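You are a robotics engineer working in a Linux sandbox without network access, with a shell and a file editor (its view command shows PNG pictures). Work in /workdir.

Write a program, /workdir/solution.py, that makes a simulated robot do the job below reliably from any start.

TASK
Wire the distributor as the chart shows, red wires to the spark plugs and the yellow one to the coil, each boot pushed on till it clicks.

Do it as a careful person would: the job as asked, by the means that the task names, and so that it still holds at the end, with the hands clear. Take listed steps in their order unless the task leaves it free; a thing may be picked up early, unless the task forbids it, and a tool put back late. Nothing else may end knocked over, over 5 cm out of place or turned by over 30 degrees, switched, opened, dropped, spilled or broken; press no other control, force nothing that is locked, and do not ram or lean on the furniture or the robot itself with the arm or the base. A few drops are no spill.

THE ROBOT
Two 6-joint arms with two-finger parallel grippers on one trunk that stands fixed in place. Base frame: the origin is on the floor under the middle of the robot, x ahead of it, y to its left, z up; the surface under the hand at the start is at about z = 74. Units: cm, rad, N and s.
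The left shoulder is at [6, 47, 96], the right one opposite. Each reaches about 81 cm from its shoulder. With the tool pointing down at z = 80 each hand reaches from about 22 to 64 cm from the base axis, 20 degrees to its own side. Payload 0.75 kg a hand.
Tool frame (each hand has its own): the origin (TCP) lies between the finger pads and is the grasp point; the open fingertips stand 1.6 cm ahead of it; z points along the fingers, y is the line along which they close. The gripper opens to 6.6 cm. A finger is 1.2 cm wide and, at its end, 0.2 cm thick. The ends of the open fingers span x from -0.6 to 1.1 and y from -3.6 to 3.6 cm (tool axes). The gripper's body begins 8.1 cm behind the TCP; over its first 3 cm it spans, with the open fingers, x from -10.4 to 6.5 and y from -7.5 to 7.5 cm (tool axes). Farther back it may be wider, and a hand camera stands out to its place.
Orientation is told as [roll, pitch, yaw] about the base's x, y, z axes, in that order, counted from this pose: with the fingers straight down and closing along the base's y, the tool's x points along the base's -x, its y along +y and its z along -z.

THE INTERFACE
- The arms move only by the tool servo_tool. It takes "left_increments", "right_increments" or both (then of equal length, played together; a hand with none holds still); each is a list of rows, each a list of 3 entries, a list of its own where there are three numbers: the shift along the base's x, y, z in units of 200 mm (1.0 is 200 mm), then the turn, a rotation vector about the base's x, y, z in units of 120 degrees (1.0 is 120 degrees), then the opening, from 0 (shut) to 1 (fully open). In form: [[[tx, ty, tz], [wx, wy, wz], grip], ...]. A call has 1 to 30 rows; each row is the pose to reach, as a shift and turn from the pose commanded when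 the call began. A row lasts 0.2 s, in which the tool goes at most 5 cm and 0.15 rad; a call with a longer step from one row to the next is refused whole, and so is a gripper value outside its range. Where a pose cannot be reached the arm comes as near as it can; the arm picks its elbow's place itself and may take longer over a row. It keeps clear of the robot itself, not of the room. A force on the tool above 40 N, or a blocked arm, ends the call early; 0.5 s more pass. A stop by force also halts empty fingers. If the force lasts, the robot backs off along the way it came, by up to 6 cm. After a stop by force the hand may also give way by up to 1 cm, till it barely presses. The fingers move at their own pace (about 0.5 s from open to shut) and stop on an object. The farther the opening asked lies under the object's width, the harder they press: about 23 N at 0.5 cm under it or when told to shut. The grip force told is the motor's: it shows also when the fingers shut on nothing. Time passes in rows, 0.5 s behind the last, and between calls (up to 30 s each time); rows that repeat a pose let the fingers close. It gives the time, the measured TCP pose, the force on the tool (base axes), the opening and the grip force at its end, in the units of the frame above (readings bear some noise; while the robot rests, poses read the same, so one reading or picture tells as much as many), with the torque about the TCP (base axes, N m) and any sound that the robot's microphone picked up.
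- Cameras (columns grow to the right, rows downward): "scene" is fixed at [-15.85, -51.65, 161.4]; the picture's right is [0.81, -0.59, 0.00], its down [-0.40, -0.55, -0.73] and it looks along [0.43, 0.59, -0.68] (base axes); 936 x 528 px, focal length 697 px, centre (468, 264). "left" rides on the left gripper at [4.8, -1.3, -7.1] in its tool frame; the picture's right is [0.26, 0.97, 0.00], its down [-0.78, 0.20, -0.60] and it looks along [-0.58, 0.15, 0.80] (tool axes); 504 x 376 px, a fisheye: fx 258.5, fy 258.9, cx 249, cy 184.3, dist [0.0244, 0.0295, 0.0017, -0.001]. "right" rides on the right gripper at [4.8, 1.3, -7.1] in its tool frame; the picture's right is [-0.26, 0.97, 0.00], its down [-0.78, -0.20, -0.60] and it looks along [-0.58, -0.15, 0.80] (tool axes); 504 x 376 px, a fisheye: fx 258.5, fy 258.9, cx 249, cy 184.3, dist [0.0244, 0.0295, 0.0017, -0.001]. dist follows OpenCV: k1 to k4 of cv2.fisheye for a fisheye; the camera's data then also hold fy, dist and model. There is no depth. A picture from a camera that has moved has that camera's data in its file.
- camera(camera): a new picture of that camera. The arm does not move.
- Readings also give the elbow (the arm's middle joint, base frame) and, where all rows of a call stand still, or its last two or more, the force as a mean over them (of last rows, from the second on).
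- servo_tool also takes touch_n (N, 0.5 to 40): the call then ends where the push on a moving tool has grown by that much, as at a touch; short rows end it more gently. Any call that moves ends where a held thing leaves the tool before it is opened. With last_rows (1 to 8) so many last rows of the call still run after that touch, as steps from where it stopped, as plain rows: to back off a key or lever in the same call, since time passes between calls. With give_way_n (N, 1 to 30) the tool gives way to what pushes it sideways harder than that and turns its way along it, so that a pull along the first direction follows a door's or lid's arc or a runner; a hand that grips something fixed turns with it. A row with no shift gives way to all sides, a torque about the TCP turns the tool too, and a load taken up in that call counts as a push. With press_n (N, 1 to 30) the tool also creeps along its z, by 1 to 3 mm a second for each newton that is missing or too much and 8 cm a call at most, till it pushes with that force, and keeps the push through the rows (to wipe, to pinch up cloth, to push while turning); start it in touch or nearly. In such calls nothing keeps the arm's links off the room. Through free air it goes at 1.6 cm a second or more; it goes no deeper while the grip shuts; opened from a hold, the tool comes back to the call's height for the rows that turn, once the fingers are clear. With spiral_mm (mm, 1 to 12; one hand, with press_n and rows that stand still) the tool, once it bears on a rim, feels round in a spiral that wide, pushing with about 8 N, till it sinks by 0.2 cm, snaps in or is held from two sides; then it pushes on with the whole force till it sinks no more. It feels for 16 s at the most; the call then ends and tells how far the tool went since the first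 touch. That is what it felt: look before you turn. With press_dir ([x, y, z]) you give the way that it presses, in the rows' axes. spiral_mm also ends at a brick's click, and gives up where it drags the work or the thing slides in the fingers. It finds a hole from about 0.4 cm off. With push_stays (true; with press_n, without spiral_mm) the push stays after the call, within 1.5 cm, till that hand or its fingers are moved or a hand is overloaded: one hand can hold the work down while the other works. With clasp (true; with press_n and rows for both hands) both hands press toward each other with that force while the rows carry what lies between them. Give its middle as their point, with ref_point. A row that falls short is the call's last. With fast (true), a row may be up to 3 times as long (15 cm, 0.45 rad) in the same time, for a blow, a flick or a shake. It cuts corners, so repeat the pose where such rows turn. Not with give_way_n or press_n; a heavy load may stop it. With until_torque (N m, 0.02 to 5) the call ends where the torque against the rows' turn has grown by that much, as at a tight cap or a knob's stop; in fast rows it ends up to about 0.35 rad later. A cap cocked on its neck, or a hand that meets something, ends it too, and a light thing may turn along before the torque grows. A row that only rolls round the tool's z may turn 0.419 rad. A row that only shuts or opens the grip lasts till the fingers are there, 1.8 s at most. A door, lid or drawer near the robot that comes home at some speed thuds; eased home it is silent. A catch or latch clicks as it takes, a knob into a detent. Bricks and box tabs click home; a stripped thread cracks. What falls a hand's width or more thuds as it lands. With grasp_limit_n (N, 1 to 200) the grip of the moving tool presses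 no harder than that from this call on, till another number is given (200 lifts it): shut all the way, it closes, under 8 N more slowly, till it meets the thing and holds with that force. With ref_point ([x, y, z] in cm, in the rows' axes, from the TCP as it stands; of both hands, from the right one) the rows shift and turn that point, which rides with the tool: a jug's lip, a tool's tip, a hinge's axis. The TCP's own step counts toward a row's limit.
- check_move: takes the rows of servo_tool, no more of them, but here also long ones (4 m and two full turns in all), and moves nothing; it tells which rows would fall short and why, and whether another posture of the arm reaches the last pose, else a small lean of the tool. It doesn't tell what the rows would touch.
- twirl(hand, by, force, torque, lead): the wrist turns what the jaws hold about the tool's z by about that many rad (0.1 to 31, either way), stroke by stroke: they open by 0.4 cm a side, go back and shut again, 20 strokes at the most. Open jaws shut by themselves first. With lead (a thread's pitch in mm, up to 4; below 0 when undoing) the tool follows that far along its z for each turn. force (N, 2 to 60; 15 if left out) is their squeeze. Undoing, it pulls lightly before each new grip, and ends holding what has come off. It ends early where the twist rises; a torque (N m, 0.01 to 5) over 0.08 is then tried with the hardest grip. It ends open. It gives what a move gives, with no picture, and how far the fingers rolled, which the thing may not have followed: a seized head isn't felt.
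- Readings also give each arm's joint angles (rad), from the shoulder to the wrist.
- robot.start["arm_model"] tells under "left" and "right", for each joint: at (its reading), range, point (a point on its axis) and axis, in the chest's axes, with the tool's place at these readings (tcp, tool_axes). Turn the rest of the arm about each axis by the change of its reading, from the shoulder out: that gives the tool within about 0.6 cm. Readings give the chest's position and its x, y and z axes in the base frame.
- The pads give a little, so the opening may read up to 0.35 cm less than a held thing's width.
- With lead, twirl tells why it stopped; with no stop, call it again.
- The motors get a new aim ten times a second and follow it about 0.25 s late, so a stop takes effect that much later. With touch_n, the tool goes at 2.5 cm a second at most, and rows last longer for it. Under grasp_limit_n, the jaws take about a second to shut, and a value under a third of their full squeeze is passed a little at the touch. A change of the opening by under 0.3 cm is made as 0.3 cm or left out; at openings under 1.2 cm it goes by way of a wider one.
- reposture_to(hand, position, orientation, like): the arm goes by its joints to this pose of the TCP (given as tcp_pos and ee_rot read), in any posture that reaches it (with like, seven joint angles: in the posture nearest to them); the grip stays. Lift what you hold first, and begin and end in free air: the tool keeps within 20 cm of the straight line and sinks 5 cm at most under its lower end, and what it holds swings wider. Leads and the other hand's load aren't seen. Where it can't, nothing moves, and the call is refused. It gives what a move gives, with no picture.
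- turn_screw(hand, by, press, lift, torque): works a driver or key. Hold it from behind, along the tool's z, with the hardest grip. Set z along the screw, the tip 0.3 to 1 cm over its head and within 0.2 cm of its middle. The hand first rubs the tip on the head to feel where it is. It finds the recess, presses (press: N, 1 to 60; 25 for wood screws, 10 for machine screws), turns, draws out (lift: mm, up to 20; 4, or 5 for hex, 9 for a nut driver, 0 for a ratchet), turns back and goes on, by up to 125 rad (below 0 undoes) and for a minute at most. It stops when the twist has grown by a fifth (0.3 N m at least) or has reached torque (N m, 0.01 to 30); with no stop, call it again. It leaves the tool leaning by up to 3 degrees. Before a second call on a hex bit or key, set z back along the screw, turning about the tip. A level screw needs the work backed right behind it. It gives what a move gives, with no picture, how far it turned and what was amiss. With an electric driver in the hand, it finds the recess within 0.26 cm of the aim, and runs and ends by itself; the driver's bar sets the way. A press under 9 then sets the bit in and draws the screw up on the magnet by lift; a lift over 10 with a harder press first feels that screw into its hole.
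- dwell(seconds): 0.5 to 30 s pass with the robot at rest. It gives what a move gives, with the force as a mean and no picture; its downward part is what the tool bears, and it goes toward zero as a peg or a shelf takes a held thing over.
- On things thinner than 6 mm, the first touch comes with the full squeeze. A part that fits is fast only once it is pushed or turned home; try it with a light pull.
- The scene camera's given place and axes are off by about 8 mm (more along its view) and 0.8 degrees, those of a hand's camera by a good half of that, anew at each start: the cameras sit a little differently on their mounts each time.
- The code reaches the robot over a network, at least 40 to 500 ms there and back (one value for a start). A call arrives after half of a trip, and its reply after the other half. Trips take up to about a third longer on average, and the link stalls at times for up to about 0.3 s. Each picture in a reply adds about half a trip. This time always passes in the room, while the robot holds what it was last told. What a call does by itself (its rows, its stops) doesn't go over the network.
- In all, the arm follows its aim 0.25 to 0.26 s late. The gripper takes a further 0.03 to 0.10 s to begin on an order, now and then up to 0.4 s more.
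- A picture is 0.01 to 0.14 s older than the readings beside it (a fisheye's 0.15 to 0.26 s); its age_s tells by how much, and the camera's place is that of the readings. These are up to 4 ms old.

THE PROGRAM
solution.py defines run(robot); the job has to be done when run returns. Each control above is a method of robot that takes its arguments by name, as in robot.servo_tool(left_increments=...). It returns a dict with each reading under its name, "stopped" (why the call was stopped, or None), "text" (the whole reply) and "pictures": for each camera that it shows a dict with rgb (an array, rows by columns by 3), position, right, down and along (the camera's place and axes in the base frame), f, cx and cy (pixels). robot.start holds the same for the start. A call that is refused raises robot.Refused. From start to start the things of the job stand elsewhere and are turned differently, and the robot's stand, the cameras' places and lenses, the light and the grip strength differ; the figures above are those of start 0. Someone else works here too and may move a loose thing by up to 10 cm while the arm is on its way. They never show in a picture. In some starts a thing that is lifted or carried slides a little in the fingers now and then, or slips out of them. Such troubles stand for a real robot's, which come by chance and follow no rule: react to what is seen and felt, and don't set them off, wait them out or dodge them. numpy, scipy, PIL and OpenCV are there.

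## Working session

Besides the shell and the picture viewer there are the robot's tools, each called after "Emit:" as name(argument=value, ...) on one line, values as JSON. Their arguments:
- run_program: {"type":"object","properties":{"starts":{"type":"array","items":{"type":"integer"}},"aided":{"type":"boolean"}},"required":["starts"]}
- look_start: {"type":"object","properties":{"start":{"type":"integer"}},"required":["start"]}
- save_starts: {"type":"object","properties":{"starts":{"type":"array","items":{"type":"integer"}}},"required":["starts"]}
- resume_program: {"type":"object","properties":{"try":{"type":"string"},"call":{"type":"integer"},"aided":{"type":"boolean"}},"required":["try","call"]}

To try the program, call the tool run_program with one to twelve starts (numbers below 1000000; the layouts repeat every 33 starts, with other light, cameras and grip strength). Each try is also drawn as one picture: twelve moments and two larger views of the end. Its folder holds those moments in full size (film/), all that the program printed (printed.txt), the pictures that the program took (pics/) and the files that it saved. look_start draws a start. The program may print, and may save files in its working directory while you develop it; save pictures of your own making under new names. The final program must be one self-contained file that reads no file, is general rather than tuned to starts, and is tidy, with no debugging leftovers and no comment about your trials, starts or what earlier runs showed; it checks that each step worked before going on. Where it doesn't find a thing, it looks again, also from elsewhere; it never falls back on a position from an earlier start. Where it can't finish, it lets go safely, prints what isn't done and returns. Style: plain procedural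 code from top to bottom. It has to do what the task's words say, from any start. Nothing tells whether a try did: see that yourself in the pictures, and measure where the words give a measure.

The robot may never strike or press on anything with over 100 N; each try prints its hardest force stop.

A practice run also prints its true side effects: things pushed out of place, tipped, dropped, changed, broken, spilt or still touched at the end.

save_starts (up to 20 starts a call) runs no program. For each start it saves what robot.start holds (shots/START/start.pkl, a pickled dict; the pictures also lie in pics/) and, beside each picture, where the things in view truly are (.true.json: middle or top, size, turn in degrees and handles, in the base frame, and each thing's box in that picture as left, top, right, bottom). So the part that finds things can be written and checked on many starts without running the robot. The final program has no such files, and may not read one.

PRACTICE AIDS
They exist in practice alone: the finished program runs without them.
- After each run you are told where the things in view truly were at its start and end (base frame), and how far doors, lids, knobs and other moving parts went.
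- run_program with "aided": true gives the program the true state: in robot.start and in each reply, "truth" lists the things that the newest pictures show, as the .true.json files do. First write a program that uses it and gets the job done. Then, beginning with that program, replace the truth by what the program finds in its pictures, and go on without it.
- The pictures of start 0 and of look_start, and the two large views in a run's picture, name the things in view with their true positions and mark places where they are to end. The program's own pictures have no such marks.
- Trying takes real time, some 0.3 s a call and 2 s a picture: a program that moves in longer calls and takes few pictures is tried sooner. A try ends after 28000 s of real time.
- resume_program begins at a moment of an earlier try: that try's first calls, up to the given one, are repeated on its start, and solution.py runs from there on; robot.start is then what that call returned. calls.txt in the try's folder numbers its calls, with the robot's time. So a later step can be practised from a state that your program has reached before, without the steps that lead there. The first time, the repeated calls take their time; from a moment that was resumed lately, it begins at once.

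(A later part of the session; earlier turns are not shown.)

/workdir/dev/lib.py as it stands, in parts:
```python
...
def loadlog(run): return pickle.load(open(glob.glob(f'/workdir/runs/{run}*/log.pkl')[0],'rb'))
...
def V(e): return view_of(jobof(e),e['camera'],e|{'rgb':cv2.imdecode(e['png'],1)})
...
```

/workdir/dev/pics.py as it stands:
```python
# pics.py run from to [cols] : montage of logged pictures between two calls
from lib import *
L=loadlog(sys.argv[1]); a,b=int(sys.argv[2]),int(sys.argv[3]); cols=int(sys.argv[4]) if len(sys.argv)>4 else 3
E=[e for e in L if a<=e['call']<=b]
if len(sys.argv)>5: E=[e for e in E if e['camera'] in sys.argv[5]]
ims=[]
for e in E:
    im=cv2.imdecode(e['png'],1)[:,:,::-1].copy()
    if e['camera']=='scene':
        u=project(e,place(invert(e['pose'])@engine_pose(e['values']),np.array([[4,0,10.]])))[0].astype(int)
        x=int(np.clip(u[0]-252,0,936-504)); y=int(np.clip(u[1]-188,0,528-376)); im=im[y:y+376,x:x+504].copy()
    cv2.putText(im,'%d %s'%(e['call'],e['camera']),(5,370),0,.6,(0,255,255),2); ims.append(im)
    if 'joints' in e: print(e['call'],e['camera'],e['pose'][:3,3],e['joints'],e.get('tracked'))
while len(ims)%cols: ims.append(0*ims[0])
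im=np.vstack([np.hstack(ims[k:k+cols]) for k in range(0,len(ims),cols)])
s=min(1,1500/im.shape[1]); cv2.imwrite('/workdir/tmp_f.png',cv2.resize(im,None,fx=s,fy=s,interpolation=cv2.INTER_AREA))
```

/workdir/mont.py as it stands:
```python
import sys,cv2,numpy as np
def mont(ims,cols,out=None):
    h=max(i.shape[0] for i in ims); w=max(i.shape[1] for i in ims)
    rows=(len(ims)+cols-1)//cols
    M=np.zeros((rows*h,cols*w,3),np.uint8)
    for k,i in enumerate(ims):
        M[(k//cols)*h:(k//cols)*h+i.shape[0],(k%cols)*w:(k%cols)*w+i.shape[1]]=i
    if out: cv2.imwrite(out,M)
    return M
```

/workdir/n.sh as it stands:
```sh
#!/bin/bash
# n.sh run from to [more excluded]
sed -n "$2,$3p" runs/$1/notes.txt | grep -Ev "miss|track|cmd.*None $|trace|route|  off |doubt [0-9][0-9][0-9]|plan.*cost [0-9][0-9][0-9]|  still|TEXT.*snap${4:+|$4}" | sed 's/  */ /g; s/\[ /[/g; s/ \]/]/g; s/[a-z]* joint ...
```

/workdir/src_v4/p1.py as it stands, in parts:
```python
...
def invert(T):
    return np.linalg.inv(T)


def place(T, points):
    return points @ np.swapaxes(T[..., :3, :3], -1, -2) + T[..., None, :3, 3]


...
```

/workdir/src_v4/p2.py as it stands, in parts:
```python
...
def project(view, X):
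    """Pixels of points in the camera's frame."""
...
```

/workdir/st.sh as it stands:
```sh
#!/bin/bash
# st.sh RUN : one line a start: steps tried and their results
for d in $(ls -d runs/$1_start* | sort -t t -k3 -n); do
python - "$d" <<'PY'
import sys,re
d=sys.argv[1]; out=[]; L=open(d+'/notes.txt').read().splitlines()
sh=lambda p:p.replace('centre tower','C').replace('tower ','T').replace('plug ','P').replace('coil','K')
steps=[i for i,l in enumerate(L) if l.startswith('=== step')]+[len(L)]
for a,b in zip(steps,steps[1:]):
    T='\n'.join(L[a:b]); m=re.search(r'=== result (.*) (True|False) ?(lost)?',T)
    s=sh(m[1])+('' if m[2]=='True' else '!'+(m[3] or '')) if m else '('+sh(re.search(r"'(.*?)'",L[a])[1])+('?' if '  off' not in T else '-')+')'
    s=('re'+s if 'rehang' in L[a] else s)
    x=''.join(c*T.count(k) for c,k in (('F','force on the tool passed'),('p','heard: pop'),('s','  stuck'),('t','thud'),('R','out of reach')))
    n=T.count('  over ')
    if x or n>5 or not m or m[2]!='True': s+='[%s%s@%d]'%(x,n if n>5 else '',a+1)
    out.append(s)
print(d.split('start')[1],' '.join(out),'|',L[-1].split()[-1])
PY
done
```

Emit:
run_program(starts=[3,4,6,7,8,10,11,12,13,14,16,18], aided=true)

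```text
start 3: the program ran to its end; ended at 715 s after 349 calls; force stops 0; side effects: none; picture: runs/023_start3/film.png
truly, at the start (base frame, cm): red plug wire middle [37.9, 40.7, 74.4]; red boot middle [22.9, 39.8, 74.9], turned -96.0 degrees; red boot middle [52.5, 36.8, 74.9], turned -96.0 degrees; red plug wire middle [36.0, 46.1, 74.4]; red boot middle [21.1, 44.0, 74.9], turned -91.0 degrees; red boot middle [50.9, 43.4, 74.9], turned -91.0 degrees; red plug wire middle [36.5, 55.3, 74.4]; red boot middle [21.4, 54.1, 74.9], turned -95.0 degrees; red boot middle [51.1, 51.7, 74.9], turned -95.0 degrees; red plug wire middle [44.2, -9.9, 74.4]; red boot middle [29.3, -7.8, 74.9], turned -89.0 degrees; red boot middle [59.1, -7.1, 74.9], turned -89.0 degrees; yellow coil wire middle [37.7, -21.4, 74.4]; yellow boot middle [22.9, -24.4, 74.9], turned -69.0 degrees; yellow boot middle [50.8, -13.9, 74.9], turned -69.0 degrees
truly, at the end (base frame, cm): red plug wire middle [38.0, 13.9, 94.5]; red boot middle [42.7, 11.0, 85.5], turned -38.0 degrees; red boot middle [34.1, 17.6, 86.9], turned 117.0 degrees; red plug wire middle [35.3, 23.3, 93.6]; red boot middle [28.9, 17.6, 86.9], turned -85.0 degrees; red boot middle [42.7, 27.0, 85.5], turned 46.0 degrees; red plug wire middle [35.0, 17.6, 93.6]; red boot middle [28.9, 12.4, 86.9], turned -84.0 degrees; red boot middle [42.7, 19.0, 85.5], turned -14.0 degrees; red plug wire middle [38.2, 7.2, 94.3]; red boot middle [34.1, 12.5, 86.9], turned -61.0 degrees; red boot middle [42.8, 3.0, 85.5], turned 146.0 degrees; yellow coil wire middle [28.1, 7.9, 94.4]; yellow boot middle [31.5, 15.0, 88.2], turned -147.0 degrees; yellow boot middle [31.0, 2.3, 88.0], turned 133.0 degrees

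start 4: the program ran to its end; ended at 1745 s after 906 calls; force stops 3, the hardest at 40 N; side effects: none; picture: runs/023_start4/film.png
truly, at the start (base frame, cm): red plug wire middle [49.3, 35.3, 74.4]; red boot middle [34.3, 34.1, 74.9], turned -95.0 degrees; red boot middle [64.0, 31.8, 74.9], turned -95.0 degrees; red plug wire middle [47.3, 42.2, 74.4]; red boot middle [32.3, 41.2, 74.9], turned -96.0 degrees; red boot middle [62.0, 38.3, 74.9], turned -96.0 degrees; red plug wire middle [48.1, 51.6, 74.4]; red boot middle [33.9, 46.6, 74.9], turned -80.0 degrees; red boot middle [63.2, 51.9, 74.9], turned -80.0 degrees; red plug wire middle [53.8, -15.2, 74.4]; red boot middle [39.1, -11.4, 74.9], turned -95.0 degrees; red boot middle [68.8, -14.0, 74.9], turned -95.0 degrees; yellow coil wire middle [50.3, -19.7, 74.4]; yellow boot middle [35.4, -16.9, 74.9], turned -92.0 degrees; yellow boot middle [65.2, -17.7, 74.9], turned -92.0 degrees
truly, at the end (base frame, cm): red plug wire middle [26.5, 11.0, 72.2]; red boot middle [35.4, 7.7, 77.2], turned -22.0 degrees; red plug wire middle [46.6, 7.7, 93.9]; red boot middle [52.7, 6.0, 85.5], turned 4.0 degrees; red boot middle [44.1, 12.6, 86.9], turned 31.0 degrees; red plug wire middle [44.6, 19.2, 93.3]; red boot middle [38.9, 12.6, 86.9], turned -83.0 degrees; red boot middle [52.7, 22.0, 85.5], turned -11.0 degrees; red plug wire middle [47.9, 1.6, 94.2]; red boot middle [44.1, 7.4, 86.9], turned -89.0 degrees; red boot middle [52.7, -2.1, 85.6], turned 120.0 degrees; yellow coil wire middle [35.2, 6.3, 88.0]; yellow boot middle [41.4, 9.9, 88.2], turned -175.0 degrees; yellow boot middle [36.6, 2.1, 78.2], turned 108.0 degrees
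Not done: no boot on the tower 2
Not done: no boot on the coil
Not done: no boot on the plug 2

start 6: the program ran to its end; ended at 721 s after 363 calls; force stops 0; side effects: none; picture: runs/023_start6/film.png
truly, at the start (base frame, cm): red plug wire middle [40.4, 36.8, 74.4]; red boot middle [25.5, 34.5, 74.9], turned -90.0 degrees; red boot middle [55.3, 34.4, 74.9], turned -90.0 degrees; red plug wire middle [42.0, 42.3, 74.4]; red boot middle [27.1, 40.5, 74.9], turned -92.0 degrees; red boot middle [56.8, 39.4, 74.9], turned -92.0 degrees; red plug wire middle [40.7, 52.5, 74.4]; red boot middle [26.9, 46.5, 74.9], turned -75.0 degrees; red boot middle [55.8, 54.0, 74.9], turned -75.0 degrees; red plug wire middle [53.3, -14.1, 74.4]; red boot middle [38.2, -14.2, 74.9], turned -80.0 degrees; red boot middle [67.6, -9.1, 74.9], turned -80.0 degrees; yellow coil wire middle [42.8, -22.3, 74.4]; yellow boot middle [28.4, -17.8, 74.9], turned -98.0 degrees; yellow boot middle [57.9, -22.0, 74.9], turned -98.0 degrees; wiring chart middle [73.5, 41.7, 87.3], turned -85.0 degrees
truly, at the end (base frame, cm): red plug wire middle [39.8, 12.7, 93.5]; red boot middle [33.9, 7.4, 86.9], turned -78.0 degrees; red boot middle [47.7, 14.0, 85.6], turned -13.0 degrees; red plug wire middle [41.8, 7.5, 94.0]; red boot middle [39.0, 12.7, 87.0], turned 91.0 degrees; red boot middle [47.8, 6.0, 85.5], turned -8.0 degrees; red plug wire middle [40.2, 18.5, 93.6]; red boot middle [33.9, 12.6, 86.9], turned -90.0 degrees; red boot middle [47.7, 22.0, 85.5], turned 36.0 degrees; red plug wire middle [43.1, 2.0, 94.3]; red boot middle [39.1, 7.5, 86.9], turned -67.0 degrees; red boot middle [47.8, -2.0, 85.5], turned 147.0 degrees; yellow coil wire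 middle [35.8, 3.9, 96.1]; yellow boot middle [36.6, 10.1, 88.2], turned -76.0 degrees; yellow boot middle [36.0, -2.5, 87.9], turned 130.0 degrees

start 7: the program ran to its end; ended at 766 s after 339 calls; force stops 0; side effects: none; picture: runs/023_start7/film.png
truly, at the start (base frame, cm): red plug wire middle [35.1, 40.8, 74.4]; red boot middle [20.5, 37.0, 74.9], turned -84.0 degrees; red boot middle [50.2, 39.9, 74.9], turned -84.0 degrees; red plug wire middle [35.4, 48.8, 74.4]; red boot middle [20.6, 45.8, 74.9], turned -88.0 degrees; red boot middle [50.4, 47.0, 74.9], turned -88.0 degrees; red plug wire middle [37.0, 57.2, 74.4]; red boot middle [22.2, 54.6, 74.9], turned -89.0 degrees; red boot middle [52.0, 55.1, 74.9], turned -89.0 degrees; red plug wire middle [37.6, -12.0, 74.4]; red boot middle [22.7, -9.7, 74.9], turned -90.0 degrees; red boot middle [52.5, -9.5, 74.9], turned -90.0 degrees; yellow coil wire middle [37.6, -19.5, 74.4]; yellow boot middle [22.5, -18.7, 74.9], turned -84.0 degrees; yellow boot middle [52.1, -15.5, 74.9], turned -84.0 degrees; float middle [40.0, -77.5, 75.4], turned -90.0 degrees
truly, at the end (base frame, cm): red plug wire middle [38.7, 14.6, 94.6]; red boot middle [42.8, 11.0, 85.5], turned -49.0 degrees; red boot middle [34.0, 17.6, 86.9], turned 133.0 degrees; red plug wire middle [35.7, 22.9, 93.6]; red boot middle [28.9, 17.6, 86.9], turned -81.0 degrees; red boot middle [42.7, 27.0, 85.5], turned 74.0 degrees; red plug wire middle [35.6, 16.5, 93.8]; red boot middle [28.9, 12.4, 86.9], turned -77.0 degrees; red boot middle [42.7, 19.0, 85.5], turned 77.0 degrees; red plug wire middle [37.7, 6.5, 94.3]; red boot middle [34.1, 12.5, 86.9], turned -61.0 degrees; red boot middle [42.6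, 2.8, 85.6], turned 145.0 degrees; yellow coil wire middle [32.3, 9.4, 96.1]; yellow boot middle [31.4, 15.0, 88.1], turned -58.0 degrees; yellow boot middle [31.0, 2.5, 87.9], turned 111.0 degrees; wiring chart middle [68.4, 51.5, 87.3], turned -88.0 degrees

start 8: the program ran to its end; ended at 690 s after 340 calls; force stops 0; side effects: none; picture: runs/023_start8/film.png
truly, at the start (base frame, cm): red plug wire middle [44.6, 36.1, 74.4]; red boot middle [29.9, 32.8, 74.9], turned -86.0 degrees; red boot middle [59.6, 34.7, 74.9], turned -86.0 degrees; red plug wire middle [47.0, 40.6, 74.4]; red boot middle [32.2, 37.4, 74.9], turned -87.0 degrees; red boot middle [62.0, 39.0, 74.9], turned -87.0 degrees; red plug wire middle [49.2, 51.4, 74.4]; red boot middle [34.5, 54.5, 74.9], turned -111.0 degrees; red boot middle [62.2, 43.7, 74.9], turned -111.0 degrees; red plug wire middle [47.5, -15.0, 74.4]; red boot middle [32.5, -13.7, 74.9], turned -86.0 degrees; red boot middle [62.2, -11.4, 74.9], turned -86.0 degrees; yellow coil wire middle [49.2, -23.0, 74.4]; yellow boot middle [34.3, -25.3, 74.9], turned -72.0 degrees; yellow boot middle [62.6, -16.0, 74.9], turned -72.0 degrees
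truly, at the end (base frame, cm): red plug wire middle [45.0, 12.3, 93.6]; red boot middle [38.9, 7.4, 86.9], turned -71.0 degrees; red boot middle [52.8, 13.9, 85.6], turned -3.0 degrees; red plug wire middle [44.6, 19.0, 93.3]; red boot middle [38.9, 12.6, 86.9], turned -70.0 degrees; red boot middle [52.7, 22.0, 85.5], turned -5.0 degrees; red plug wire middle [48.9, 10.3, 94.4]; red boot middle [44.0, 12.6, 86.9], turned -161.0 degrees; red boot middle [52.8, 6.1, 85.6], turned 11.0 degrees; red plug wire middle [47.9, 1.9, 94.3]; red boot middle [44.1, 7.4, 86.9], turned -78.0 degrees; red boot middle [52.7, -2.0, 85.5], turned 131.0 degrees; yellow coil wire middle [38.9, 2.8, 94.8]; yellow boot middle [41.5, 10.0, 88.1], turned -98.0 degrees; yellow boot middle [41.0, -2.6, 87.9], turned 135.0 degrees

start 10: the program ran to its end; ended at 1181 s after 620 calls; force stops 0; side effects: none; picture: runs/023_start10/film.png
truly, at the start (base frame, cm): red plug wire middle [44.4, 34.7, 74.4]; red boot middle [29.4, 33.8, 74.9], turned -95.0 degrees; red boot middle [59.0, 31.0, 74.9], turned -95.0 degrees; red plug wire middle [43.9, 43.0, 74.4]; red boot middle [28.8, 42.0, 74.9], turned -95.0 degrees; red boot middle [58.5, 39.2, 74.9], turned -95.0 degrees; red plug wire middle [41.2, 49.9, 74.4]; red boot middle [26.2, 50.9, 74.9], turned -103.0 degrees; red boot middle [55.2, 44.3, 74.9], turned -103.0 degrees; red plug wire middle [45.2, -15.2, 74.4]; red boot middle [30.8, -10.6, 74.9], turned -99.0 degrees; red boot middle [60.3, -15.0, 74.9], turned -98.0 degrees; yellow coil wire middle [41.3, -25.3, 74.4]; yellow boot middle [26.4, -22.9, 74.9], turned -90.0 degrees; yellow boot middle [56.2, -22.8, 74.9], turned -90.0 degrees
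truly, at the end (base frame, cm): red plug wire middle [42.0, 7.6, 94.2]; red boot middle [39.1, 12.6, 86.9], turned 97.0 degrees; red boot middle [47.7, 6.0, 85.5], turned -38.0 degrees; red plug wire middle [39.4, 13.1, 92.6]; red boot middle [33.9, 7.4, 86.9], turned -74.0 degrees; red boot middle [47.7, 14.0, 85.5], turned -12.0 degrees; red plug wire middle [42.6, 30.0, 86.3]; red boot middle [34.1, 35.7, 76.2], turned -155.0 degrees; red boot middle [47.7, 22.0, 85.6], turned -135.0 degrees; red plug wire middle [43.3, 2.0, 94.4]; red boot middle [39.0, 7.4, 86.9], turned -60.0 degrees; red boot middle [47.7, -2.0, 85.5], turned 135.0 degrees; yellow coil wire middle [33.6, 2.9, 94.1]; yellow boot middle [36.5, 10.1, 88.1], turned -131.0 degrees; yellow boot middle [36.1, -2.6, 88.0], turned 114.0 degrees
Not done: no boot on the tower 1

start 11: the program ran to its end; ended at 637 s after 348 calls; force stops 0; side effects: none; picture: runs/023_start11/film.png
truly, at the start (base frame, cm): red plug wire middle [44.8, 36.5, 74.4]; red boot middle [29.8, 35.4, 74.9], turned -95.0 degrees; red boot middle [59.4, 32.8, 74.9], turned -95.0 degrees; red plug wire middle [41.3, 41.9, 74.4]; red boot middle [26.2, 41.1, 74.9], turned -96.0 degrees; red boot middle [55.9, 37.9, 74.9], turned -96.0 degrees; red plug wire middle [41.5, 49.7, 74.4]; red boot middle [26.8, 46.4, 74.9], turned -86.0 degrees; red boot middle [56.5, 48.2, 74.9], turned -87.0 degrees; red plug wire middle [50.9, -14.3, 74.5]; red boot middle [36.2, -11.3, 74.9], turned -93.0 degrees; red boot middle [66.0, -12.8, 74.9], turned -93.0 degrees; yellow coil wire middle [42.8, -22.9, 74.4]; yellow boot middle [27.9, -25.0, 74.9], turned -72.0 degrees; yellow boot middle [56.3,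 -16.0, 74.9], turned -72.0 degrees
truly, at the end (base frame, cm): red plug wire middle [41.9, 7.3, 94.1]; red boot middle [39.1, 12.6, 86.9], turned 96.0 degrees; red boot middle [47.7, 5.9, 85.6], turned -35.0 degrees; red plug wire middle [39.8, 12.8, 93.5]; red boot middle [33.9, 7.4, 86.9], turned -74.0 degrees; red boot middle [47.7, 14.0, 85.5], turned -25.0 degrees; red plug wire middle [39.7, 19.2, 93.3]; red boot middle [33.9, 12.6, 86.9], turned -85.0 degrees; red boot middle [47.7, 22.0, 85.5], turned -12.0 degrees; red plug wire middle [42.4, 1.4, 94.0]; red boot middle [39.1, 7.5, 86.9], turned -96.0 degrees; red boot middle [47.7, -2.0, 85.5], turned 144.0 degrees; yellow coil wire middle [37.2, 4.2, 96.2]; yellow boot middle [36.5, 10.0, 88.1], turned -68.0 degrees; yellow boot middle [36.0, -2.5, 87.9], turned 109.0 degrees

start 12: the program ran to its end; ended at 639 s after 354 calls; force stops 0; side effects: none; picture: runs/023_start12/film.png
truly, at the start (base frame, cm): red plug wire middle [42.0, 29.6, 74.4]; red boot middle [26.9, 28.4, 74.9], turned -95.0 degrees; red boot middle [56.6, 26.1, 74.9], turned -95.0 degrees; red plug wire middle [42.4, 37.1, 74.4]; red boot middle [27.4, 35.1, 74.9], turned -92.0 degrees; red boot middle [57.2, 34.2, 74.9], turned -92.0 degrees; red plug wire middle [40.9, 46.9, 74.4]; red boot middle [26.4, 42.6, 74.9], turned -83.0 degrees; red boot middle [56.0, 46.5, 74.9], turned -83.0 degrees; red plug wire middle [54.6, -22.0, 74.4]; red boot middle [40.0, -18.5, 74.9], turned -95.0 degrees; red boot middle [69.5, -20.1, 74.9], turned -91.0 degrees; yellow coil wire middle [48.5, -32.0, 74.8]; yellow boot middle [33.4, -33.1, 74.9], turned 85.0 degrees; yellow boot middle [63.2, -35.8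, 74.9], turned 85.0 degrees
truly, at the end (base frame, cm): red plug wire middle [39.9, 7.7, 93.5]; red boot middle [33.9, 2.4, 86.9], turned -76.0 degrees; red boot middle [47.7, 9.0, 85.5], turned -17.0 degrees; red plug wire middle [43.8, 5.3, 94.4]; red boot middle [39.0, 7.7, 86.9], turned -166.0 degrees; red boot middle [47.8, 1.0, 85.5], turned -15.0 degrees; red plug wire middle [39.7, 14.4, 93.3]; red boot middle [34.0, 7.6, 86.9], turned -75.0 degrees; red boot middle [47.7, 17.1, 85.5], turned -17.0 degrees; red plug wire middle [43.1, -2.8, 94.3]; red boot middle [39.1, 2.5, 86.9], turned -57.0 degrees; red boot middle [47.7, -7.0, 85.5], turned 145.0 degrees; yellow coil wire middle [35.3, -1.5, 96.2]; yellow boot middle [36.0, -7.5, 87.9], turned 101.0 degrees; yellow boot middle [36.5, 5.1, 88.1], turned -81.0 degrees

start 13: the program ran to its end; ended at 640 s after 345 calls; force stops 0; side effects: none; picture: runs/023_start13/film.png
truly, at the start (base frame, cm): red plug wire middle [48.6, 22.3, 74.4]; red boot middle [33.5, 22.0, 74.9], turned -98.0 degrees; red boot middle [63.1, 17.9, 74.9], turned -98.0 degrees; red plug wire middle [40.2, 30.4, 74.4]; red boot middle [25.4, 27.4, 74.9], turned -88.0 degrees; red boot middle [55.2, 28.6, 74.9], turned -88.0 degrees; red plug wire middle [48.4, 35.2, 74.4]; red boot middle [33.4, 35.9, 74.9], turned -102.0 degrees; red boot middle [62.5, 29.7, 74.9], turned -102.0 degrees; red plug wire middle [47.8, -22.8, 74.4]; red boot middle [32.4, -21.2, 74.9], turned -82.0 degrees; red boot middle [63.2, -21.9, 74.9], turned -102.0 degrees; yellow coil wire middle [56.5, -29.5, 74.4]; yellow boot middle [41.8, -33.4, 74.9], turned -66.0 degrees; yellow boot middle [69.1, -21.3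, 74.9], turned -66.0 degrees
truly, at the end (base frame, cm): red plug wire middle [39.8, 2.8, 93.5]; red boot middle [33.9, -2.6, 86.9], turned -70.0 degrees; red boot middle [47.7, 4.0, 85.5], turned -29.0 degrees; red plug wire middle [41.8, -2.2, 94.0]; red boot middle [47.7, -4.0, 85.5], turned -11.0 degrees; red boot middle [39.1, 2.7, 86.9], turned 53.0 degrees; red plug wire middle [39.7, 9.1, 93.3]; red boot middle [33.9, 2.6, 86.9], turned -75.0 degrees; red boot middle [47.7, 12.0, 85.5], turned -14.0 degrees; red plug wire middle [43.3, -7.8, 94.3]; red boot middle [39.1, -2.5, 86.9], turned -62.0 degrees; red boot middle [47.7, -12.0, 85.5], turned 135.0 degrees; yellow coil wire middle [36.1, -6.6, 96.2]; yellow boot middle [36.5, 0.1, 88.1], turned -107.0 degrees; yellow boot middle [36.0, -12.6, 87.9], turned 93.0 degrees

start 14: the program ran to its end; ended at 750 s after 356 calls; force stops 0; side effects: none; picture: runs/023_start14/film.png
truly, at the start (base frame, cm): red plug wire middle [39.8, 39.9, 74.4]; red boot middle [25.5, 35.2, 74.9], turned -81.0 degrees; red boot middle [54.9, 39.8, 74.9], turned -81.0 degrees; red plug wire middle [41.9, 47.5, 74.4]; red boot middle [26.9, 45.4, 74.9], turned -91.0 degrees; red boot middle [56.7, 44.9, 74.9], turned -91.0 degrees; red plug wire middle [41.5, 55.7, 74.4]; red boot middle [26.4, 55.8, 74.9], turned -99.0 degrees; red boot middle [55.8, 50.9, 74.9], turned -99.0 degrees; red plug wire middle [40.7, -12.5, 74.4]; red boot middle [25.7, -10.5, 74.9], turned -88.0 degrees; red boot middle [55.5, -9.6, 74.9], turned -88.0 degrees; yellow coil wire middle [46.2, -20.1, 74.4]; yellow boot middle [31.3, -22.0, 74.9], turned -74.0 degrees; yellow boot middle [59.8, -13.5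, 74.9], turned -73.0 degrees
truly, at the end (base frame, cm): red plug wire middle [43.3, 14.1, 94.6]; red boot middle [47.7, 11.0, 85.5], turned -38.0 degrees; red boot middle [39.1, 17.6, 86.9], turned 125.0 degrees; red plug wire middle [39.8, 24.1, 93.3]; red boot middle [33.9, 17.6, 86.9], turned -79.0 degrees; red boot middle [47.7, 27.0, 85.5], turned -10.0 degrees; red plug wire middle [39.9, 17.7, 93.5]; red boot middle [33.9, 12.4, 86.9], turned -70.0 degrees; red boot middle [47.7, 19.0, 85.5], turned -20.0 degrees; red plug wire middle [42.8, 6.6, 94.1]; red boot middle [39.1, 12.4, 86.9], turned -43.0 degrees; red boot middle [47.7, 3.0, 85.5], turned -179.0 degrees; yellow coil wire middle [33.8, 8.0, 94.7]; yellow boot middle [36.5, 15.1, 88.1], turned -119.0 degrees; yellow boot middle [36.0, 2.4, 87.9], turned 112.0 degrees; booster middle [35.5, -77.5, 75.8], turned -20.0 degrees

start 16: the program ran to its end; ended at 640 s after 338 calls; force stops 0; side effects: none; picture: runs/023_start16/film.png
truly, at the start (base frame, cm): red plug wire middle [48.2, 30.6, 74.4]; red boot middle [33.6, 26.9, 74.9], turned -85.0 degrees; red boot middle [63.3, 29.5, 74.9], turned -85.0 degrees; red plug wire middle [44.7, 35.2, 74.4]; red boot middle [29.9, 31.9, 74.9], turned -86.0 degrees; red boot middle [59.7, 33.7, 74.9], turned -86.0 degrees; red plug wire middle [48.9, 44.5, 74.4]; red boot middle [34.3, 40.7, 74.9], turned -84.0 degrees; red boot middle [64.0, 43.6, 74.9], turned -85.0 degrees; red plug wire middle [53.8, -22.3, 74.4]; red boot middle [38.8, -20.4, 74.9], turned -88.0 degrees; red boot middle [68.6, -19.2, 74.9], turned -88.0 degrees; yellow coil wire middle [55.1, -28.1, 74.4]; yellow boot middle [40.0, -27.9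, 74.9], turned -82.0 degrees; yellow boot middle [69.5, -23.6, 74.9], turned -82.0 degrees
truly, at the end (base frame, cm): red plug wire middle [44.9, 7.6, 93.5]; red boot middle [38.9, 2.4, 86.9], turned -66.0 degrees; red boot middle [52.7, 9.0, 85.5], turned -6.0 degrees; red plug wire middle [48.4, 4.4, 94.6]; red boot middle [44.1, 7.8, 87.0], turned 156.0 degrees; red boot middle [52.8, 1.1, 85.6], turned 2.0 degrees; red plug wire middle [44.7, 14.3, 93.3]; red boot middle [38.9, 7.6, 86.9], turned -67.0 degrees; red boot middle [52.7, 17.0, 85.5], turned -21.0 degrees; red plug wire middle [49.2, -2.4, 94.4]; red boot middle [44.1, 2.5, 86.9], turned -79.0 degrees; red boot middle [52.8, -7.0, 85.5], turned 97.0 degrees; yellow coil wire middle [42.0, -1.8, 96.2]; yellow boot middle [41.5, 5.0, 88.1], turned -94.0 degrees; yellow boot middle [41.0, -7.5, 87.9], turned 78.0 degrees

start 18: the program ran to its end; ended at 1200 s after 558 calls; force stops 0; side effects: none; picture: runs/023_start18/film.png
truly, at the start (base frame, cm): red plug wire middle [34.5, 36.0, 74.4]; red boot middle [19.7, 33.7, 74.9], turned -90.0 degrees; red boot middle [49.5, 33.6, 74.9], turned -90.0 degrees; red plug wire middle [39.2, 39.8, 74.4]; red boot middle [24.3, 37.4, 74.9], turned -90.0 degrees; red boot middle [54.1, 37.4, 74.9], turned -90.0 degrees; red plug wire middle [40.1, 49.1, 74.4]; red boot middle [25.0, 49.3, 74.9], turned -100.0 degrees; red boot middle [54.3, 44.2, 74.9], turned -100.0 degrees; red plug wire middle [48.2, -10.1, 74.4]; red boot middle [33.3, -12.9, 74.9], turned -70.0 degrees; red boot middle [61.3, -2.7, 74.9], turned -70.0 degrees; yellow coil wire middle [35.5, -22.0, 74.4]; yellow boot middle [20.8, -18.3, 74.9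], turned -95.0 degrees; yellow boot middle [50.5, -20.8, 74.9], turned -95.0 degrees; wiring chart middle [71.7, 38.6, 87.3], turned -97.0 degrees
truly, at the end (base frame, cm): red plug wire middle [37.7, 9.2, 95.7]; red boot middle [35.4, -3.6, 96.2], turned -9.0 degrees; red boot middle [42.7, 14.0, 85.5], turned -45.0 degrees; red plug wire middle [39.2, 9.9, 94.5]; red boot middle [42.7, 6.0, 85.5], turned -56.0 degrees; red boot middle [34.1, 12.6, 86.9], turned 135.0 degrees; red plug wire middle [37.8, 1.8, 94.2]; red boot middle [42.8, -2.0, 85.5], turned -34.0 degrees; red boot middle [34.1, 7.5, 86.9], turned 100.0 degrees; red plug wire middle [48.2, -10.1, 74.4]; red boot middle [33.3, -12.9, 74.9], turned -70.0 degrees; red boot middle [61.3, -2.7, 74.9], turned -70.0 degrees; yellow coil wire middle [30.2, 3.8, 96.0]; yellow boot middle [31.5, 10.0, 88.1], turned -112.0 degrees; yellow boot middle [31.0, -2.6, 87.9], turned 114.0 degrees
Not done: no boot on the tower 1
Not done: no boot on the tower 2
Not done: no boot on the plug 1
```

```bash
cd /workdir; ./st.sh 023 | sort -n | cut -c1-420
```

```text
3 P3 T3 T4 P4 K C T2 P2 T1 P1 | 349
4 T3 P3 T4 P4 K C T2 (P2?)[@627] re(T2?)[@691] (P2?)[@706] re(T2?)[@769] (P2?)[@787] reT2[FFFFp7@851] (P2?)[@950] reT2![FFppsss19@1018] T2![@1266] (C?)[@1328] reK![psss9@1405] C (K?)[@1697] reC[p@1760] (K?)[@1838] reC[p@1897] (K-)[@1975] (K-)[@2002] T1 P1 | 906
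6 P3 T3 (T4-)[@221] T4 P4 K C[6@515] T2 P2 T1 P1 | 363
7 P3 T3 T4 P4 K C T2 P2 T1 P1 | 339
8 P3 T3 T4 P4 K C T2 P2 T1 P1 | 340
10 T3 P3 (T4-)[@217] T4 P4 K C T2 P2 P1[ss9@710] (T1?)[@900] reP1[p@961] (T1?)[@1039] reP1[p@1096] (T1?)[@1174] reP1[p@1236] (T1-)[@1314] (T1?)[@1344] reP1[p@1400] | 620
11 T3 P3 T4 P4 K C T2 P2 T1 P1 | 348
12 P3 T3 T4 P4 C K T2 P2 T1 P1 | 354
13 T3 P3 T4 P4 C K T2 P2 T1 P1 | 345
14 P3 T3 P4 T4 K C T2 P2 T1 P1 | 356
16 P3 T3 T4 P4 C K T2 P2 T1 P1 | 338
18 P3 T3 T4 P4 K C (T2?)[@557] P2 (T2-)[@771] (T2?)[@841] reP2[p@903] (T2-)[@991] (T2?)[@1052] reP2[p@1116] (T2-)[@1194] (T2-)[@1214] (T1?)[@1274] (T1?)[@1339] (T1?)[@1395] (T1?)[@1463] (T1?)[@1531] | 558
```

```bash
cd /workdir; grep -n "=== step" runs/023_start18/notes.txt | head -9; echo; ./n.sh 023_start18 205 300 | head -50
```

```text
60:=== step ['tower 3', 'plug 3'] call 34
146:=== step ['tower 3'] call 65
216:=== step ['tower 4', 'plug 4'] call 92
332:=== step ['plug 4'] call 131
407:=== step ['centre tower', 'coil'] call 159
486:=== step ['centre tower'] call 191
557:=== step ['tower 2', 'plug 2'] call 218
640:=== step ['tower 2', 'plug 2'] call 234
771:=== step ['tower 2'] call 276

 cmd left 1 t 196.9 F [1.3, -4.0, 13.2] w 1.66 None snap
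 push [-0.01 0.07 -0.74] [1.3, -4.0, 13.2] TRUE [34.1, 12.6, 86.9] y135 t0
 held mouth [1.19 -0.02 1.89] axis [-0.75 0.02 -0.66] fit 0.94 w 1.66 world [33.57 12.5 86.91 0. 0.01 1.] TRUE [34.1, 12.6, 86.9] y134 t1
=== result tower 3 True 
=== step ['tower 4', 'plug 4'] call 92
 option [32.91 -12.83 74.05 0.94 0.34 0.06] doubt 2.3 fit 1.00  TRUE [33.3, -12.9, 74.9] y-70 t90
 plan right [32.91 -12.83 74.05 0.94 0.34 0.06] cost 44.6 slant 63 depth 1.0 skew -27 roll 280 gap 0.02
 plan right [32.91 -12.83 74.05 0.94 0.34 0.06] cost 62.0 slant 63 depth 1.0 skew -27 roll 280 gap 0.02
 option [33.13 -13.54 76. 0.75 0.52 -0.4] doubt 2.3 fit 0.93  TRUE [33.3, -12.9, 74.9] y-70 t90
 plan right [33.13 -13.54 76. 0.75 0.52 -0.4] cost 48.1 slant 63 depth 1.0 skew -27 roll 280 gap 0.01
 plan right [33.13 -13.54 76. 0.75 0.52 -0.4] cost 65.6 slant 63 depth 1.0 skew -27 roll 280 gap 0.01
 option [18.78 33.39 74.75 1. 0.01 0.04] doubt 22.4 fit 0.98  TRUE [19.6, 33.7, 74.9] y-90 t90
 option [48.8 33.56 74.72 -0.99 -0. 0.1] doubt 22.4 fit 0.98  TRUE [49.5, 33.6, 74.9] y-90 t90
 plan left [48.8 33.56 74.72 -0.99 -0. 0.1] cost 20.5 slant 47 depth 1.0 skew -27 roll 290 gap 0.35
 plan left [48.8 33.56 74.72 -0.99 -0. 0.1] cost 34.6 slant 47 depth 1.0 skew -27 roll 290 gap 0.35
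 option [53.56 44.26 74.79 -0.99 0.15 0.05] doubt 23.4 fit 0.97  TRUE [54.3, 44.2, 74.9] y-100 t90
 plan left [53.56 44.26 74.79 -0.99 0.15 0.05] cost 18.6 slant 55 depth 1.0 skew -27 roll 290 gap 0.36
 plan left [53.56 44.26 74.79 -0.99 0.15 0.05] cost 33.5 slant 47 depth 1.0 skew -27 roll 290 gap 0.34
 option [23.87 48.99 74.48 0.98 -0.15 0.13] doubt 23.9 fit 0.99  TRUE [25.0, 49.3, 74.9] y-100 t90
 plan left [23.87 48.99 74.48 0.98 -0.15 0.13] cost 46.6 slant 47 depth 1.0 roll 70 gap 0.32
 plan left [23.87 48.99 74.48 0.98 -0.15 0.13] cost 48.2 slant 47 depth 1.0 roll 70 gap 0.32
 option [53.11 44.34 75.43 -0.98 0.16 0.08] doubt 23.4 fit 0.97  TRUE [54.3, 44.2, 74.9] y-100 t90
 plan left [53.11 44.34 75.43 -0.98 0.16 0.08] cost 18.7 slant 55 depth 1.0 skew -27 roll 290 gap 0.40
 plan left [53.11 44.34 75.43 -0.98 0.16 0.08] cost 33.1 slant 47 depth 1.0 skew -27 roll 290 gap 0.37
 option [48.65 33.61 74.98 -0.99 0.06 0.13] doubt 22.4 fit 0.99  TRUE [49.5, 33.6, 74.9] y-90 t90
 plan left [48.65 33.61 74.98 -0.99 0.06 0.13] cost 20.9 slant 47 depth 1.0 skew -27 roll 290 gap 0.37
 plan left [48.65 33.61 74.98 -0.99 0.06 0.13] cost 35.0 slant 47 depth 1.0 skew -27 roll 290 gap 0.37
 plan left [53.56 44.26 74.79 -0.99 0.15 0.05] cost 18.6 slant 55 depth 1.0 skew -27 roll 290 gap 0.36
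 again [53.58 44.15 75.17 -0.96 0.17 0.08] surprise 1.3 fit 0.92 lying 1.0 TRUE [54.3, 44.2, 74.9] y-100 t90
 plan left [53.58 44.15 75.17 -0.96 0.17 0.08] cost 18.4 slant 55 depth 1.0 skew -27 roll 290 gap 0.53
 again [53.58 44.17 75.24 -0.98 0.17 0.08] surprise 0.2 fit 0.87 lying 1.8 TRUE [54.3, 44.2, 74.9] y-100 t90
 held mouth [2.23 -0.08 1.62] axis [-0.85 0.03 -0.53] fit 0.95 w 1.66 world [54.2 43.98 75.54 -0.82 0.57 -0.02] TRUE [54.9, 44.0, 75.4] y-125 t92
 seat tower 4 spin 310 cost 11.9 [-1.34 0.6 1.51 1.08 1.35 -2.05] cable 9.6
 upright 0.0 16.0 16.0 0.55 cost -5.8 snag 0.0
 held mouth [2.25 -0.03 1.58] axis [-0.85 0.01 -0.52] fit 0.85 w 1.66 world [33.71 7.23 91.09 0.02 -0.02 1.] TRUE [34.2, 7.4, 91.1] y102 t6
 over [-0.03 -0.04 4.2] lean [0.02 -0.02]
```

```bash
cd /workdir; grep -n "=== step" runs/023_start4/notes.txt | sed -n 7,10p; ./n.sh 023_start4 545 790 "push|over|held" | head -90
```

```text
552:=== step ['tower 2', 'plug 2'] call 223
627:=== step ['plug 2'] call 253
691:=== step rehang ['tower 2'] call 281
706:=== step ['plug 2'] call 289
=== result centre tower True 
=== step ['tower 2', 'plug 2'] call 223
 option [34.89 34.04 75.95 0.94 -0.07 0.34] doubt 2.4 fit 0.98  TRUE [34.3, 34.1, 74.9] y-95 t90
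 plan left [34.89 34.04 75.95 0.94 -0.07 0.34] cost 4.4 slant 47 depth 1.0 roll 70 gap 0.54
 plan left [34.89 34.04 75.95 0.94 -0.07 0.34] cost 43.5 slant 47 depth 1.0 roll 70 gap 0.54
 option [64.89 31.26 73.52 -1. 0.08 -0.04] doubt 2.1 fit 0.99  TRUE [64.0, 31.8, 74.9] y-95 t90
 plan left [64.89 31.26 73.52 -1. 0.08 -0.04] cost 88.0 slant 63 depth 1.0 skew -14 roll 270 gap -0.47
 plan left [64.89 31.26 73.52 -1. 0.08 -0.04] cost 30.8 slant 55 depth 1.0 skew -27 roll 280 gap 0.09
 plan left [34.89 34.04 75.95 0.94 -0.07 0.34] cost 4.4 slant 47 depth 1.0 roll 70 gap 0.54
 again [34.48 34.04 74.94 0.99 -0.1 0.09] surprise 4.4 fit 0.96 lying 0.5 TRUE [34.3, 34.1, 74.9] y-95 t90
 plan left [34.48 34.04 74.94 0.99 -0.1 0.09] cost 4.2 slant 47 depth 1.0 roll 70 gap 0.51
 again [34.48 34.05 74.89 0.99 -0.1 0.07] surprise 0.1 fit 1.00 lying 0.6 TRUE [34.3, 34.1, 74.9] y-95 t90
 seat tower 2 spin 90 cost 1.3 [-1.17 0.59 1.45 0.87 1.26 -1.91] cable 0.6
 upright 0.0 16.0 16.0 0.55 cost -5.8 snag 0.0
 cmd left 1 t 473.7 F [-3.7, 7.4, 17.3] w 1.57 None snap
=== result tower 2 True 
=== step ['plug 2'] call 253
 option [22.34 20.47 77.67 0.02 -0.12 0.99] doubt 24.2 fit 0.66  TRUE [20.2, 22.0, 80.2] y159 t29
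 plan left [22.34 20.47 77.67 0.02 -0.12 0.99] cost 17.2 slant 47 depth 1.0 roll 40 gap 0.88
 option [52.86 7.47 87.11 -0.37 0.86 -0.35] doubt 26.2 fit 0.62  TRUE [52.7, 6.0, 85.5] y4 t0
=== check 0 {'plug 3': 1.0, 'tower 3': 0.71, 'tower 4': 0.57, 'plug 4': 1.0, 'coil': 1.0, 'centre tower': 1.0, 'tower 2': 1.0}
=== step rehang ['tower 2'] call 281
 plan right cost 11.0
=== step ['plug 2'] call 289
=== check 0 {'plug 3': 1.0, 'tower 3': 0.86, 'tower 4': 0.88, 'plug 4': 1.0, 'coil': 1.0, 'centre tower': 1.0, 'tower 2': 1.0}
=== step rehang ['tower 2'] call 317
 plan right cost 11.0
=== step ['plug 2'] call 327
```

```bash
cd /workdir/dev; python pics.py 023_start4 236 281 4 >/dev/null; cd ..; sed -n 627,706p runs/023_start4/notes.txt | grep -v miss | sed 's/  */ /g' | cut -c1-150 | grep -v "cmd.*None $" | head -60
```

```text
=== step ['plug 2'] call 253
 route [18 0 1] cost 176 cable lack 3.3
track left blur 1.8 [437] [735] chi2 0.4
 route [0 0 1] cost 56 cable lack 0.0
track left blur 1.8 [291] [582] chi2 0.4
 option [22.34 20.47 77.67 0.02 -0.12 0.99] doubt 24.2 fit 0.66 bow [-0. -0. -1.] TRUE [20.2, 22.0, 80.2] y159 t29
 plan left [22.34 20.47 77.67 0.02 -0.12 0.99] cost 17.2 slant 47 depth 1.0 skew 0 aside 0.0 roll 40 gap 0.88
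 option [34.46 46.82 74.54 0.98 0.19 -0.06] doubt 216.9 fit 0.96 bow [-0.17 0.94 -0.32] TRUE [33.9, 46.6, 74.9] y-80 t90
 route [0 0 1] cost 74 cable lack 0.0
track left blur 2.1 [253] [473] chi2 0.2
 route [0 0 1] cost 45 cable lack 0.0
 route [0 0 1] cost 78 cable lack 0.0
track right blur 1.5 [273] [499] chi2 0.3
 route [0 4 1] cost 91 cable lack 0.0
track right blur 2.3 [231] [521] chi2 0.1
 route [0 0 1] cost 53 cable lack 0.0
track right blur 1.9 [326] [529] chi2 0.0
 route [0 0 1] cost 43 cable lack 0.0
track right blur 1.8 [294] [530] chi2 0.1
 route [0 0 1] cost 47 cable lack 0.0
 route [0 0 1] cost 51 cable lack 0.0
track left blur 2.0 [427] [706] chi2 1.2
 option [52.86 7.47 87.11 -0.37 0.86 -0.35] doubt 26.2 fit 0.62 bow [-0. -0. -1.] TRUE [52.7, 6.0, 85.5] y4 t0
 route [0 0 1] cost 13 cable lack 0.0
track left blur 1.6 [435] [702] chi2 0.7
 route [0 4 1] cost 35 cable lack 0.1
track left blur 2.6 [170] [245] chi2 0.4
 route [5 0 1] cost 40 cable lack 0.2
track left blur 2.5 [436] [802] chi2 0.1
 route [0 0 0] cost 40 cable lack 0.0
 route [0 0 1] cost 62 cable lack 0.0
track right blur 2.2 [407] [773] chi2 0.5
=== check 0 {'plug 3': 1.0, 'tower 3': 0.71, 'tower 4': 0.57, 'plug 4': 1.0, 'coil': 1.0, 'centre tower': 1.0, 'tower 2': 1.0}
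=== step rehang ['tower 2'] call 281
 plan right cost 11.0
 route [ 5 10 1] cost 95 cable lack 2.0
track right blur 2.9 [418] [881] chi2 0.4
track right blur 1.0 [422] [880] chi2 0.3
=== step ['plug 2'] call 289
```

View /workdir/tmp_f.png

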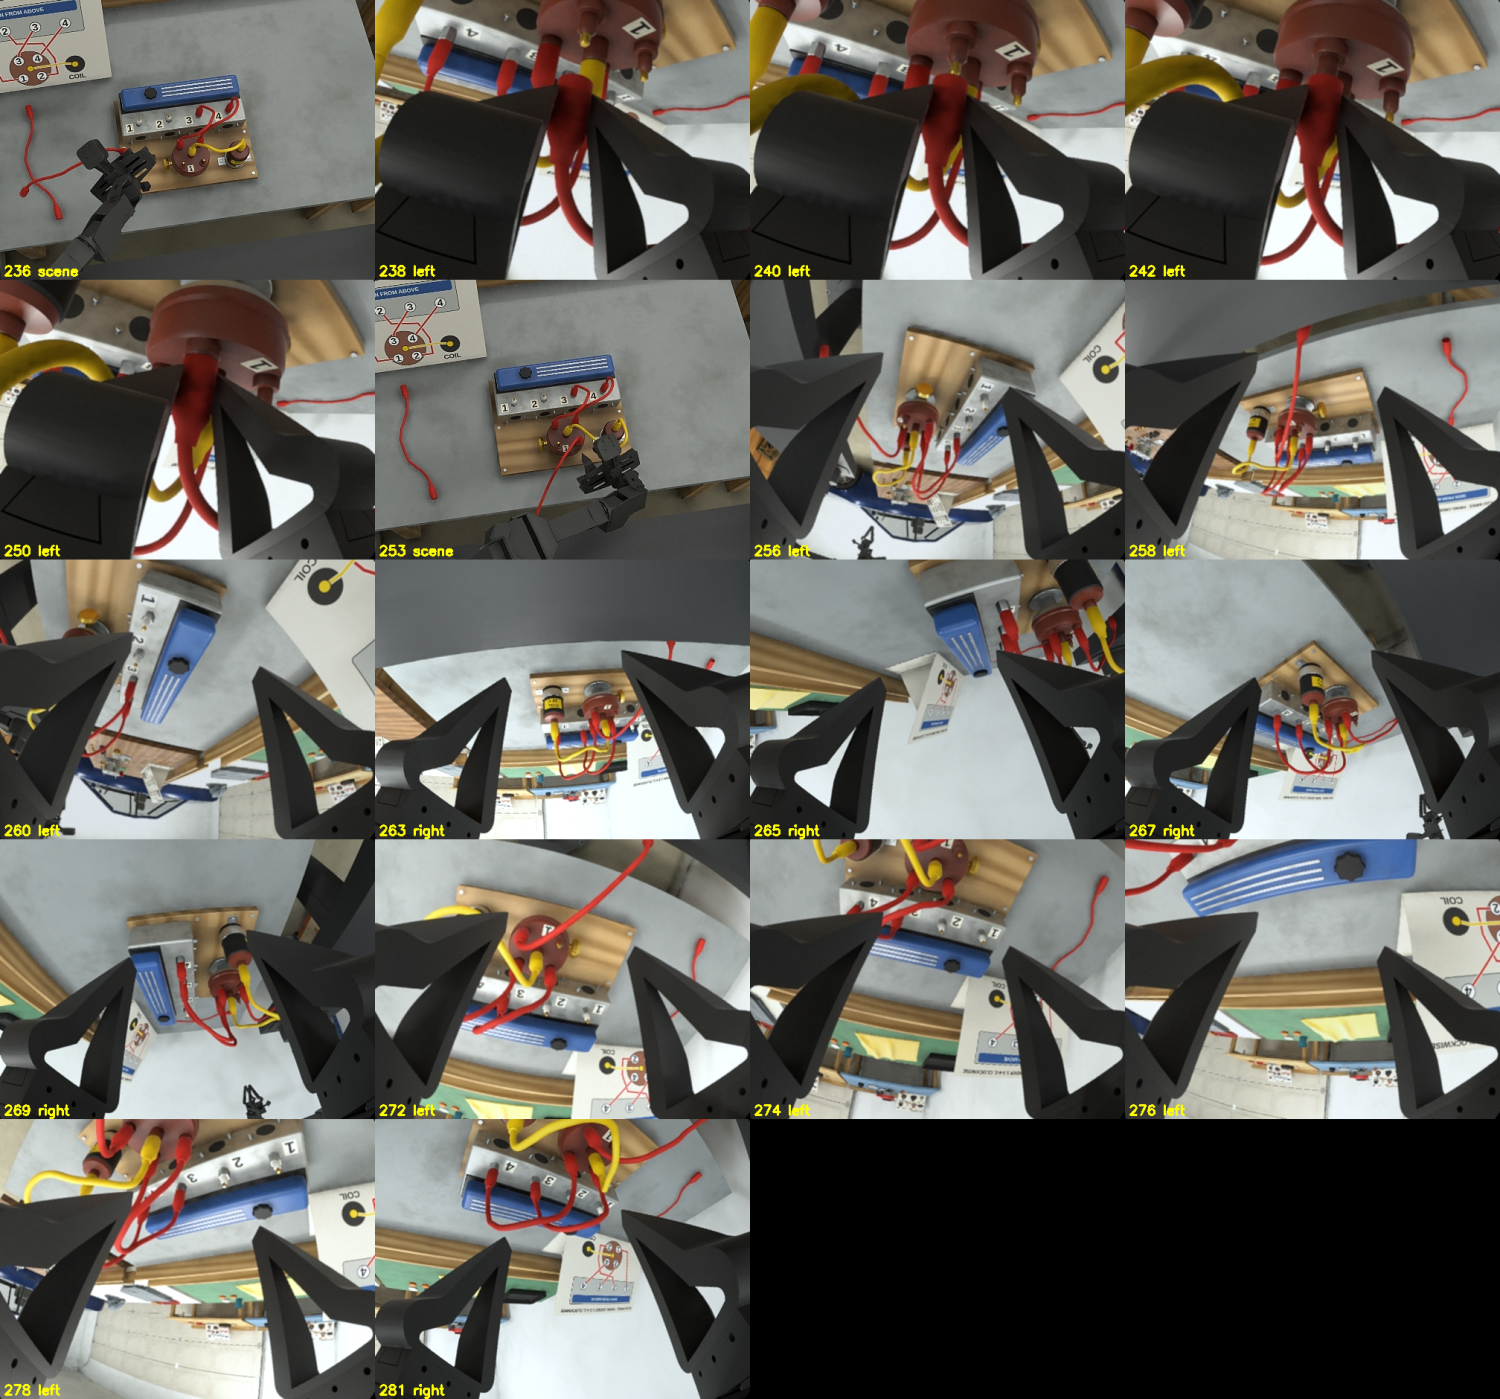

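```bash
cd /workdir/dev; cat > /tmp/d.py <<'EOF'
from lib import *
L=loadlog('023_start4')
for e in L:
    if e['call'] in (256,258,272):
        v=V(e); print(e['call'],e['seated'],'eye',v['pose'][:3,3],'px',project(v,place(invert(v['pose']),np.array([[20.2,22,80.2],[20.9,21.7,80]]))), e['joints'], e['values'][:4])
EOF
cp /tmp/d.py d.py; python d.py; cd ..; sed -n 627,640p runs/023_start4/notes.txt | cut -c1-250
```

```text
256 {'tower 3': np.float64(-2.0557686874328254), 'plug 3': np.float64(2.792526803190927), 'tower 4': np.float64(-1.2955675679800753), 'plug 4': np.float64(1.9198621771937625), 'coil': np.float64(2.074579992239237), 'centre tower': np.float64(4.537856055185257), 'tower 2': np.float64(1.5707963267948966)} eye [ 38.83  47.57 106.42] px [[ 99.01 101.62]
 [104.08 102.97]] [ 0.06 -0.04  1.81 -0.4   1.4   1.67] [41.52  9.89 73.9  -0.01]
258 {'tower 3': np.float64(-2.0557686874328254), 'plug 3': np.float64(2.792526803190927), 'tower 4': np.float64(-1.2955675679800753), 'plug 4': np.float64(1.9198621771937625), 'coil': np.float64(2.074579992239237), 'centre tower': np.float64(4.537856055185257), 'tower 2': np.float64(1.5707963267948966)} eye [  7.24  32.31 106.51] px [[238.73  70.31]
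 [239.31  74.88]] [-1.39 -0.79  2.41  0.19  1.28 -0.79] [41.53  9.88 73.9  -0.01]
272 {'tower 3': np.float64(-2.0557686874328254), 'plug 3': np.float64(2.792526803190927), 'tower 4': np.float64(-1.2955675679800753), 'plug 4': np.float64(1.9198621771937625), 'coil': np.float64(2.074579992239237), 'centre tower': np.float64(4.537856055185257), 'tower 2': np.float64(1.5707963267948966)} eye [ 29.48   9.53 111.07] px [[367.03   2.51]
 [362.33   7.01]] [-0.87  0.35  1.17 -0.14  1.7  -0.9 ] [41.54  9.88 73.9  -0.01]
=== step ['plug 2'] call 253
  route [18  0  1] cost 176 cable lack 3.3
  cmd left 30 t 486.1 F [13.9, -2.0, 4.8] w 6.56 None 
  cmd left 7 t 488.2 F [13.8, -0.7, 3.3] w 6.56 None 
   miss [-0.03 -0.09  0.05] mrad [-6. -2. -1.  6. -1. -2.] moved [ 1317.  -638.   370. -1245.    65.  3638.] at [ 0.06 -0.04  1.81 -0.41  1.4   1.67]
track left blur 1.8 [437] [735] chi2 0.4
  route [0 0 1] cost 56 cable lack 0.0
  cmd left 24 t 494.0 F [3.2, -7.2, 4.6] w 6.56 None 
   miss [-0.   -0.07  0.06] mrad [ 11.  -4.   0. -10.  -7.  16.] moved [-1469.  -745.   592.   603.  -116. -2487.] at [-1.41 -0.78  2.4   0.2   1.28 -0.82]
track left blur 1.8 [291] [582] chi2 0.4
  option [22.34 20.47 77.67  0.02 -0.12  0.99] doubt 24.2 fit 0.66 bow [-0. -0. -1.] TRUE [20.2, 22.0, 80.2] y159 t29
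  plan left [22.34 20.47 77.67  0.02 -0.12  0.99] cost 17.2 slant 47 depth 1.0 skew 0 aside 0.0 roll 40 gap 0.88
  option [34.46 46.82 74.54  0.98  0.19 -0.06] doubt 216.9 fit 0.96 bow [-0.17  0.94 -0.32] TRUE [33.9, 46.6, 74.9] y-80 t90
  route [0 0 1] cost 74 cable lack 0.0
```

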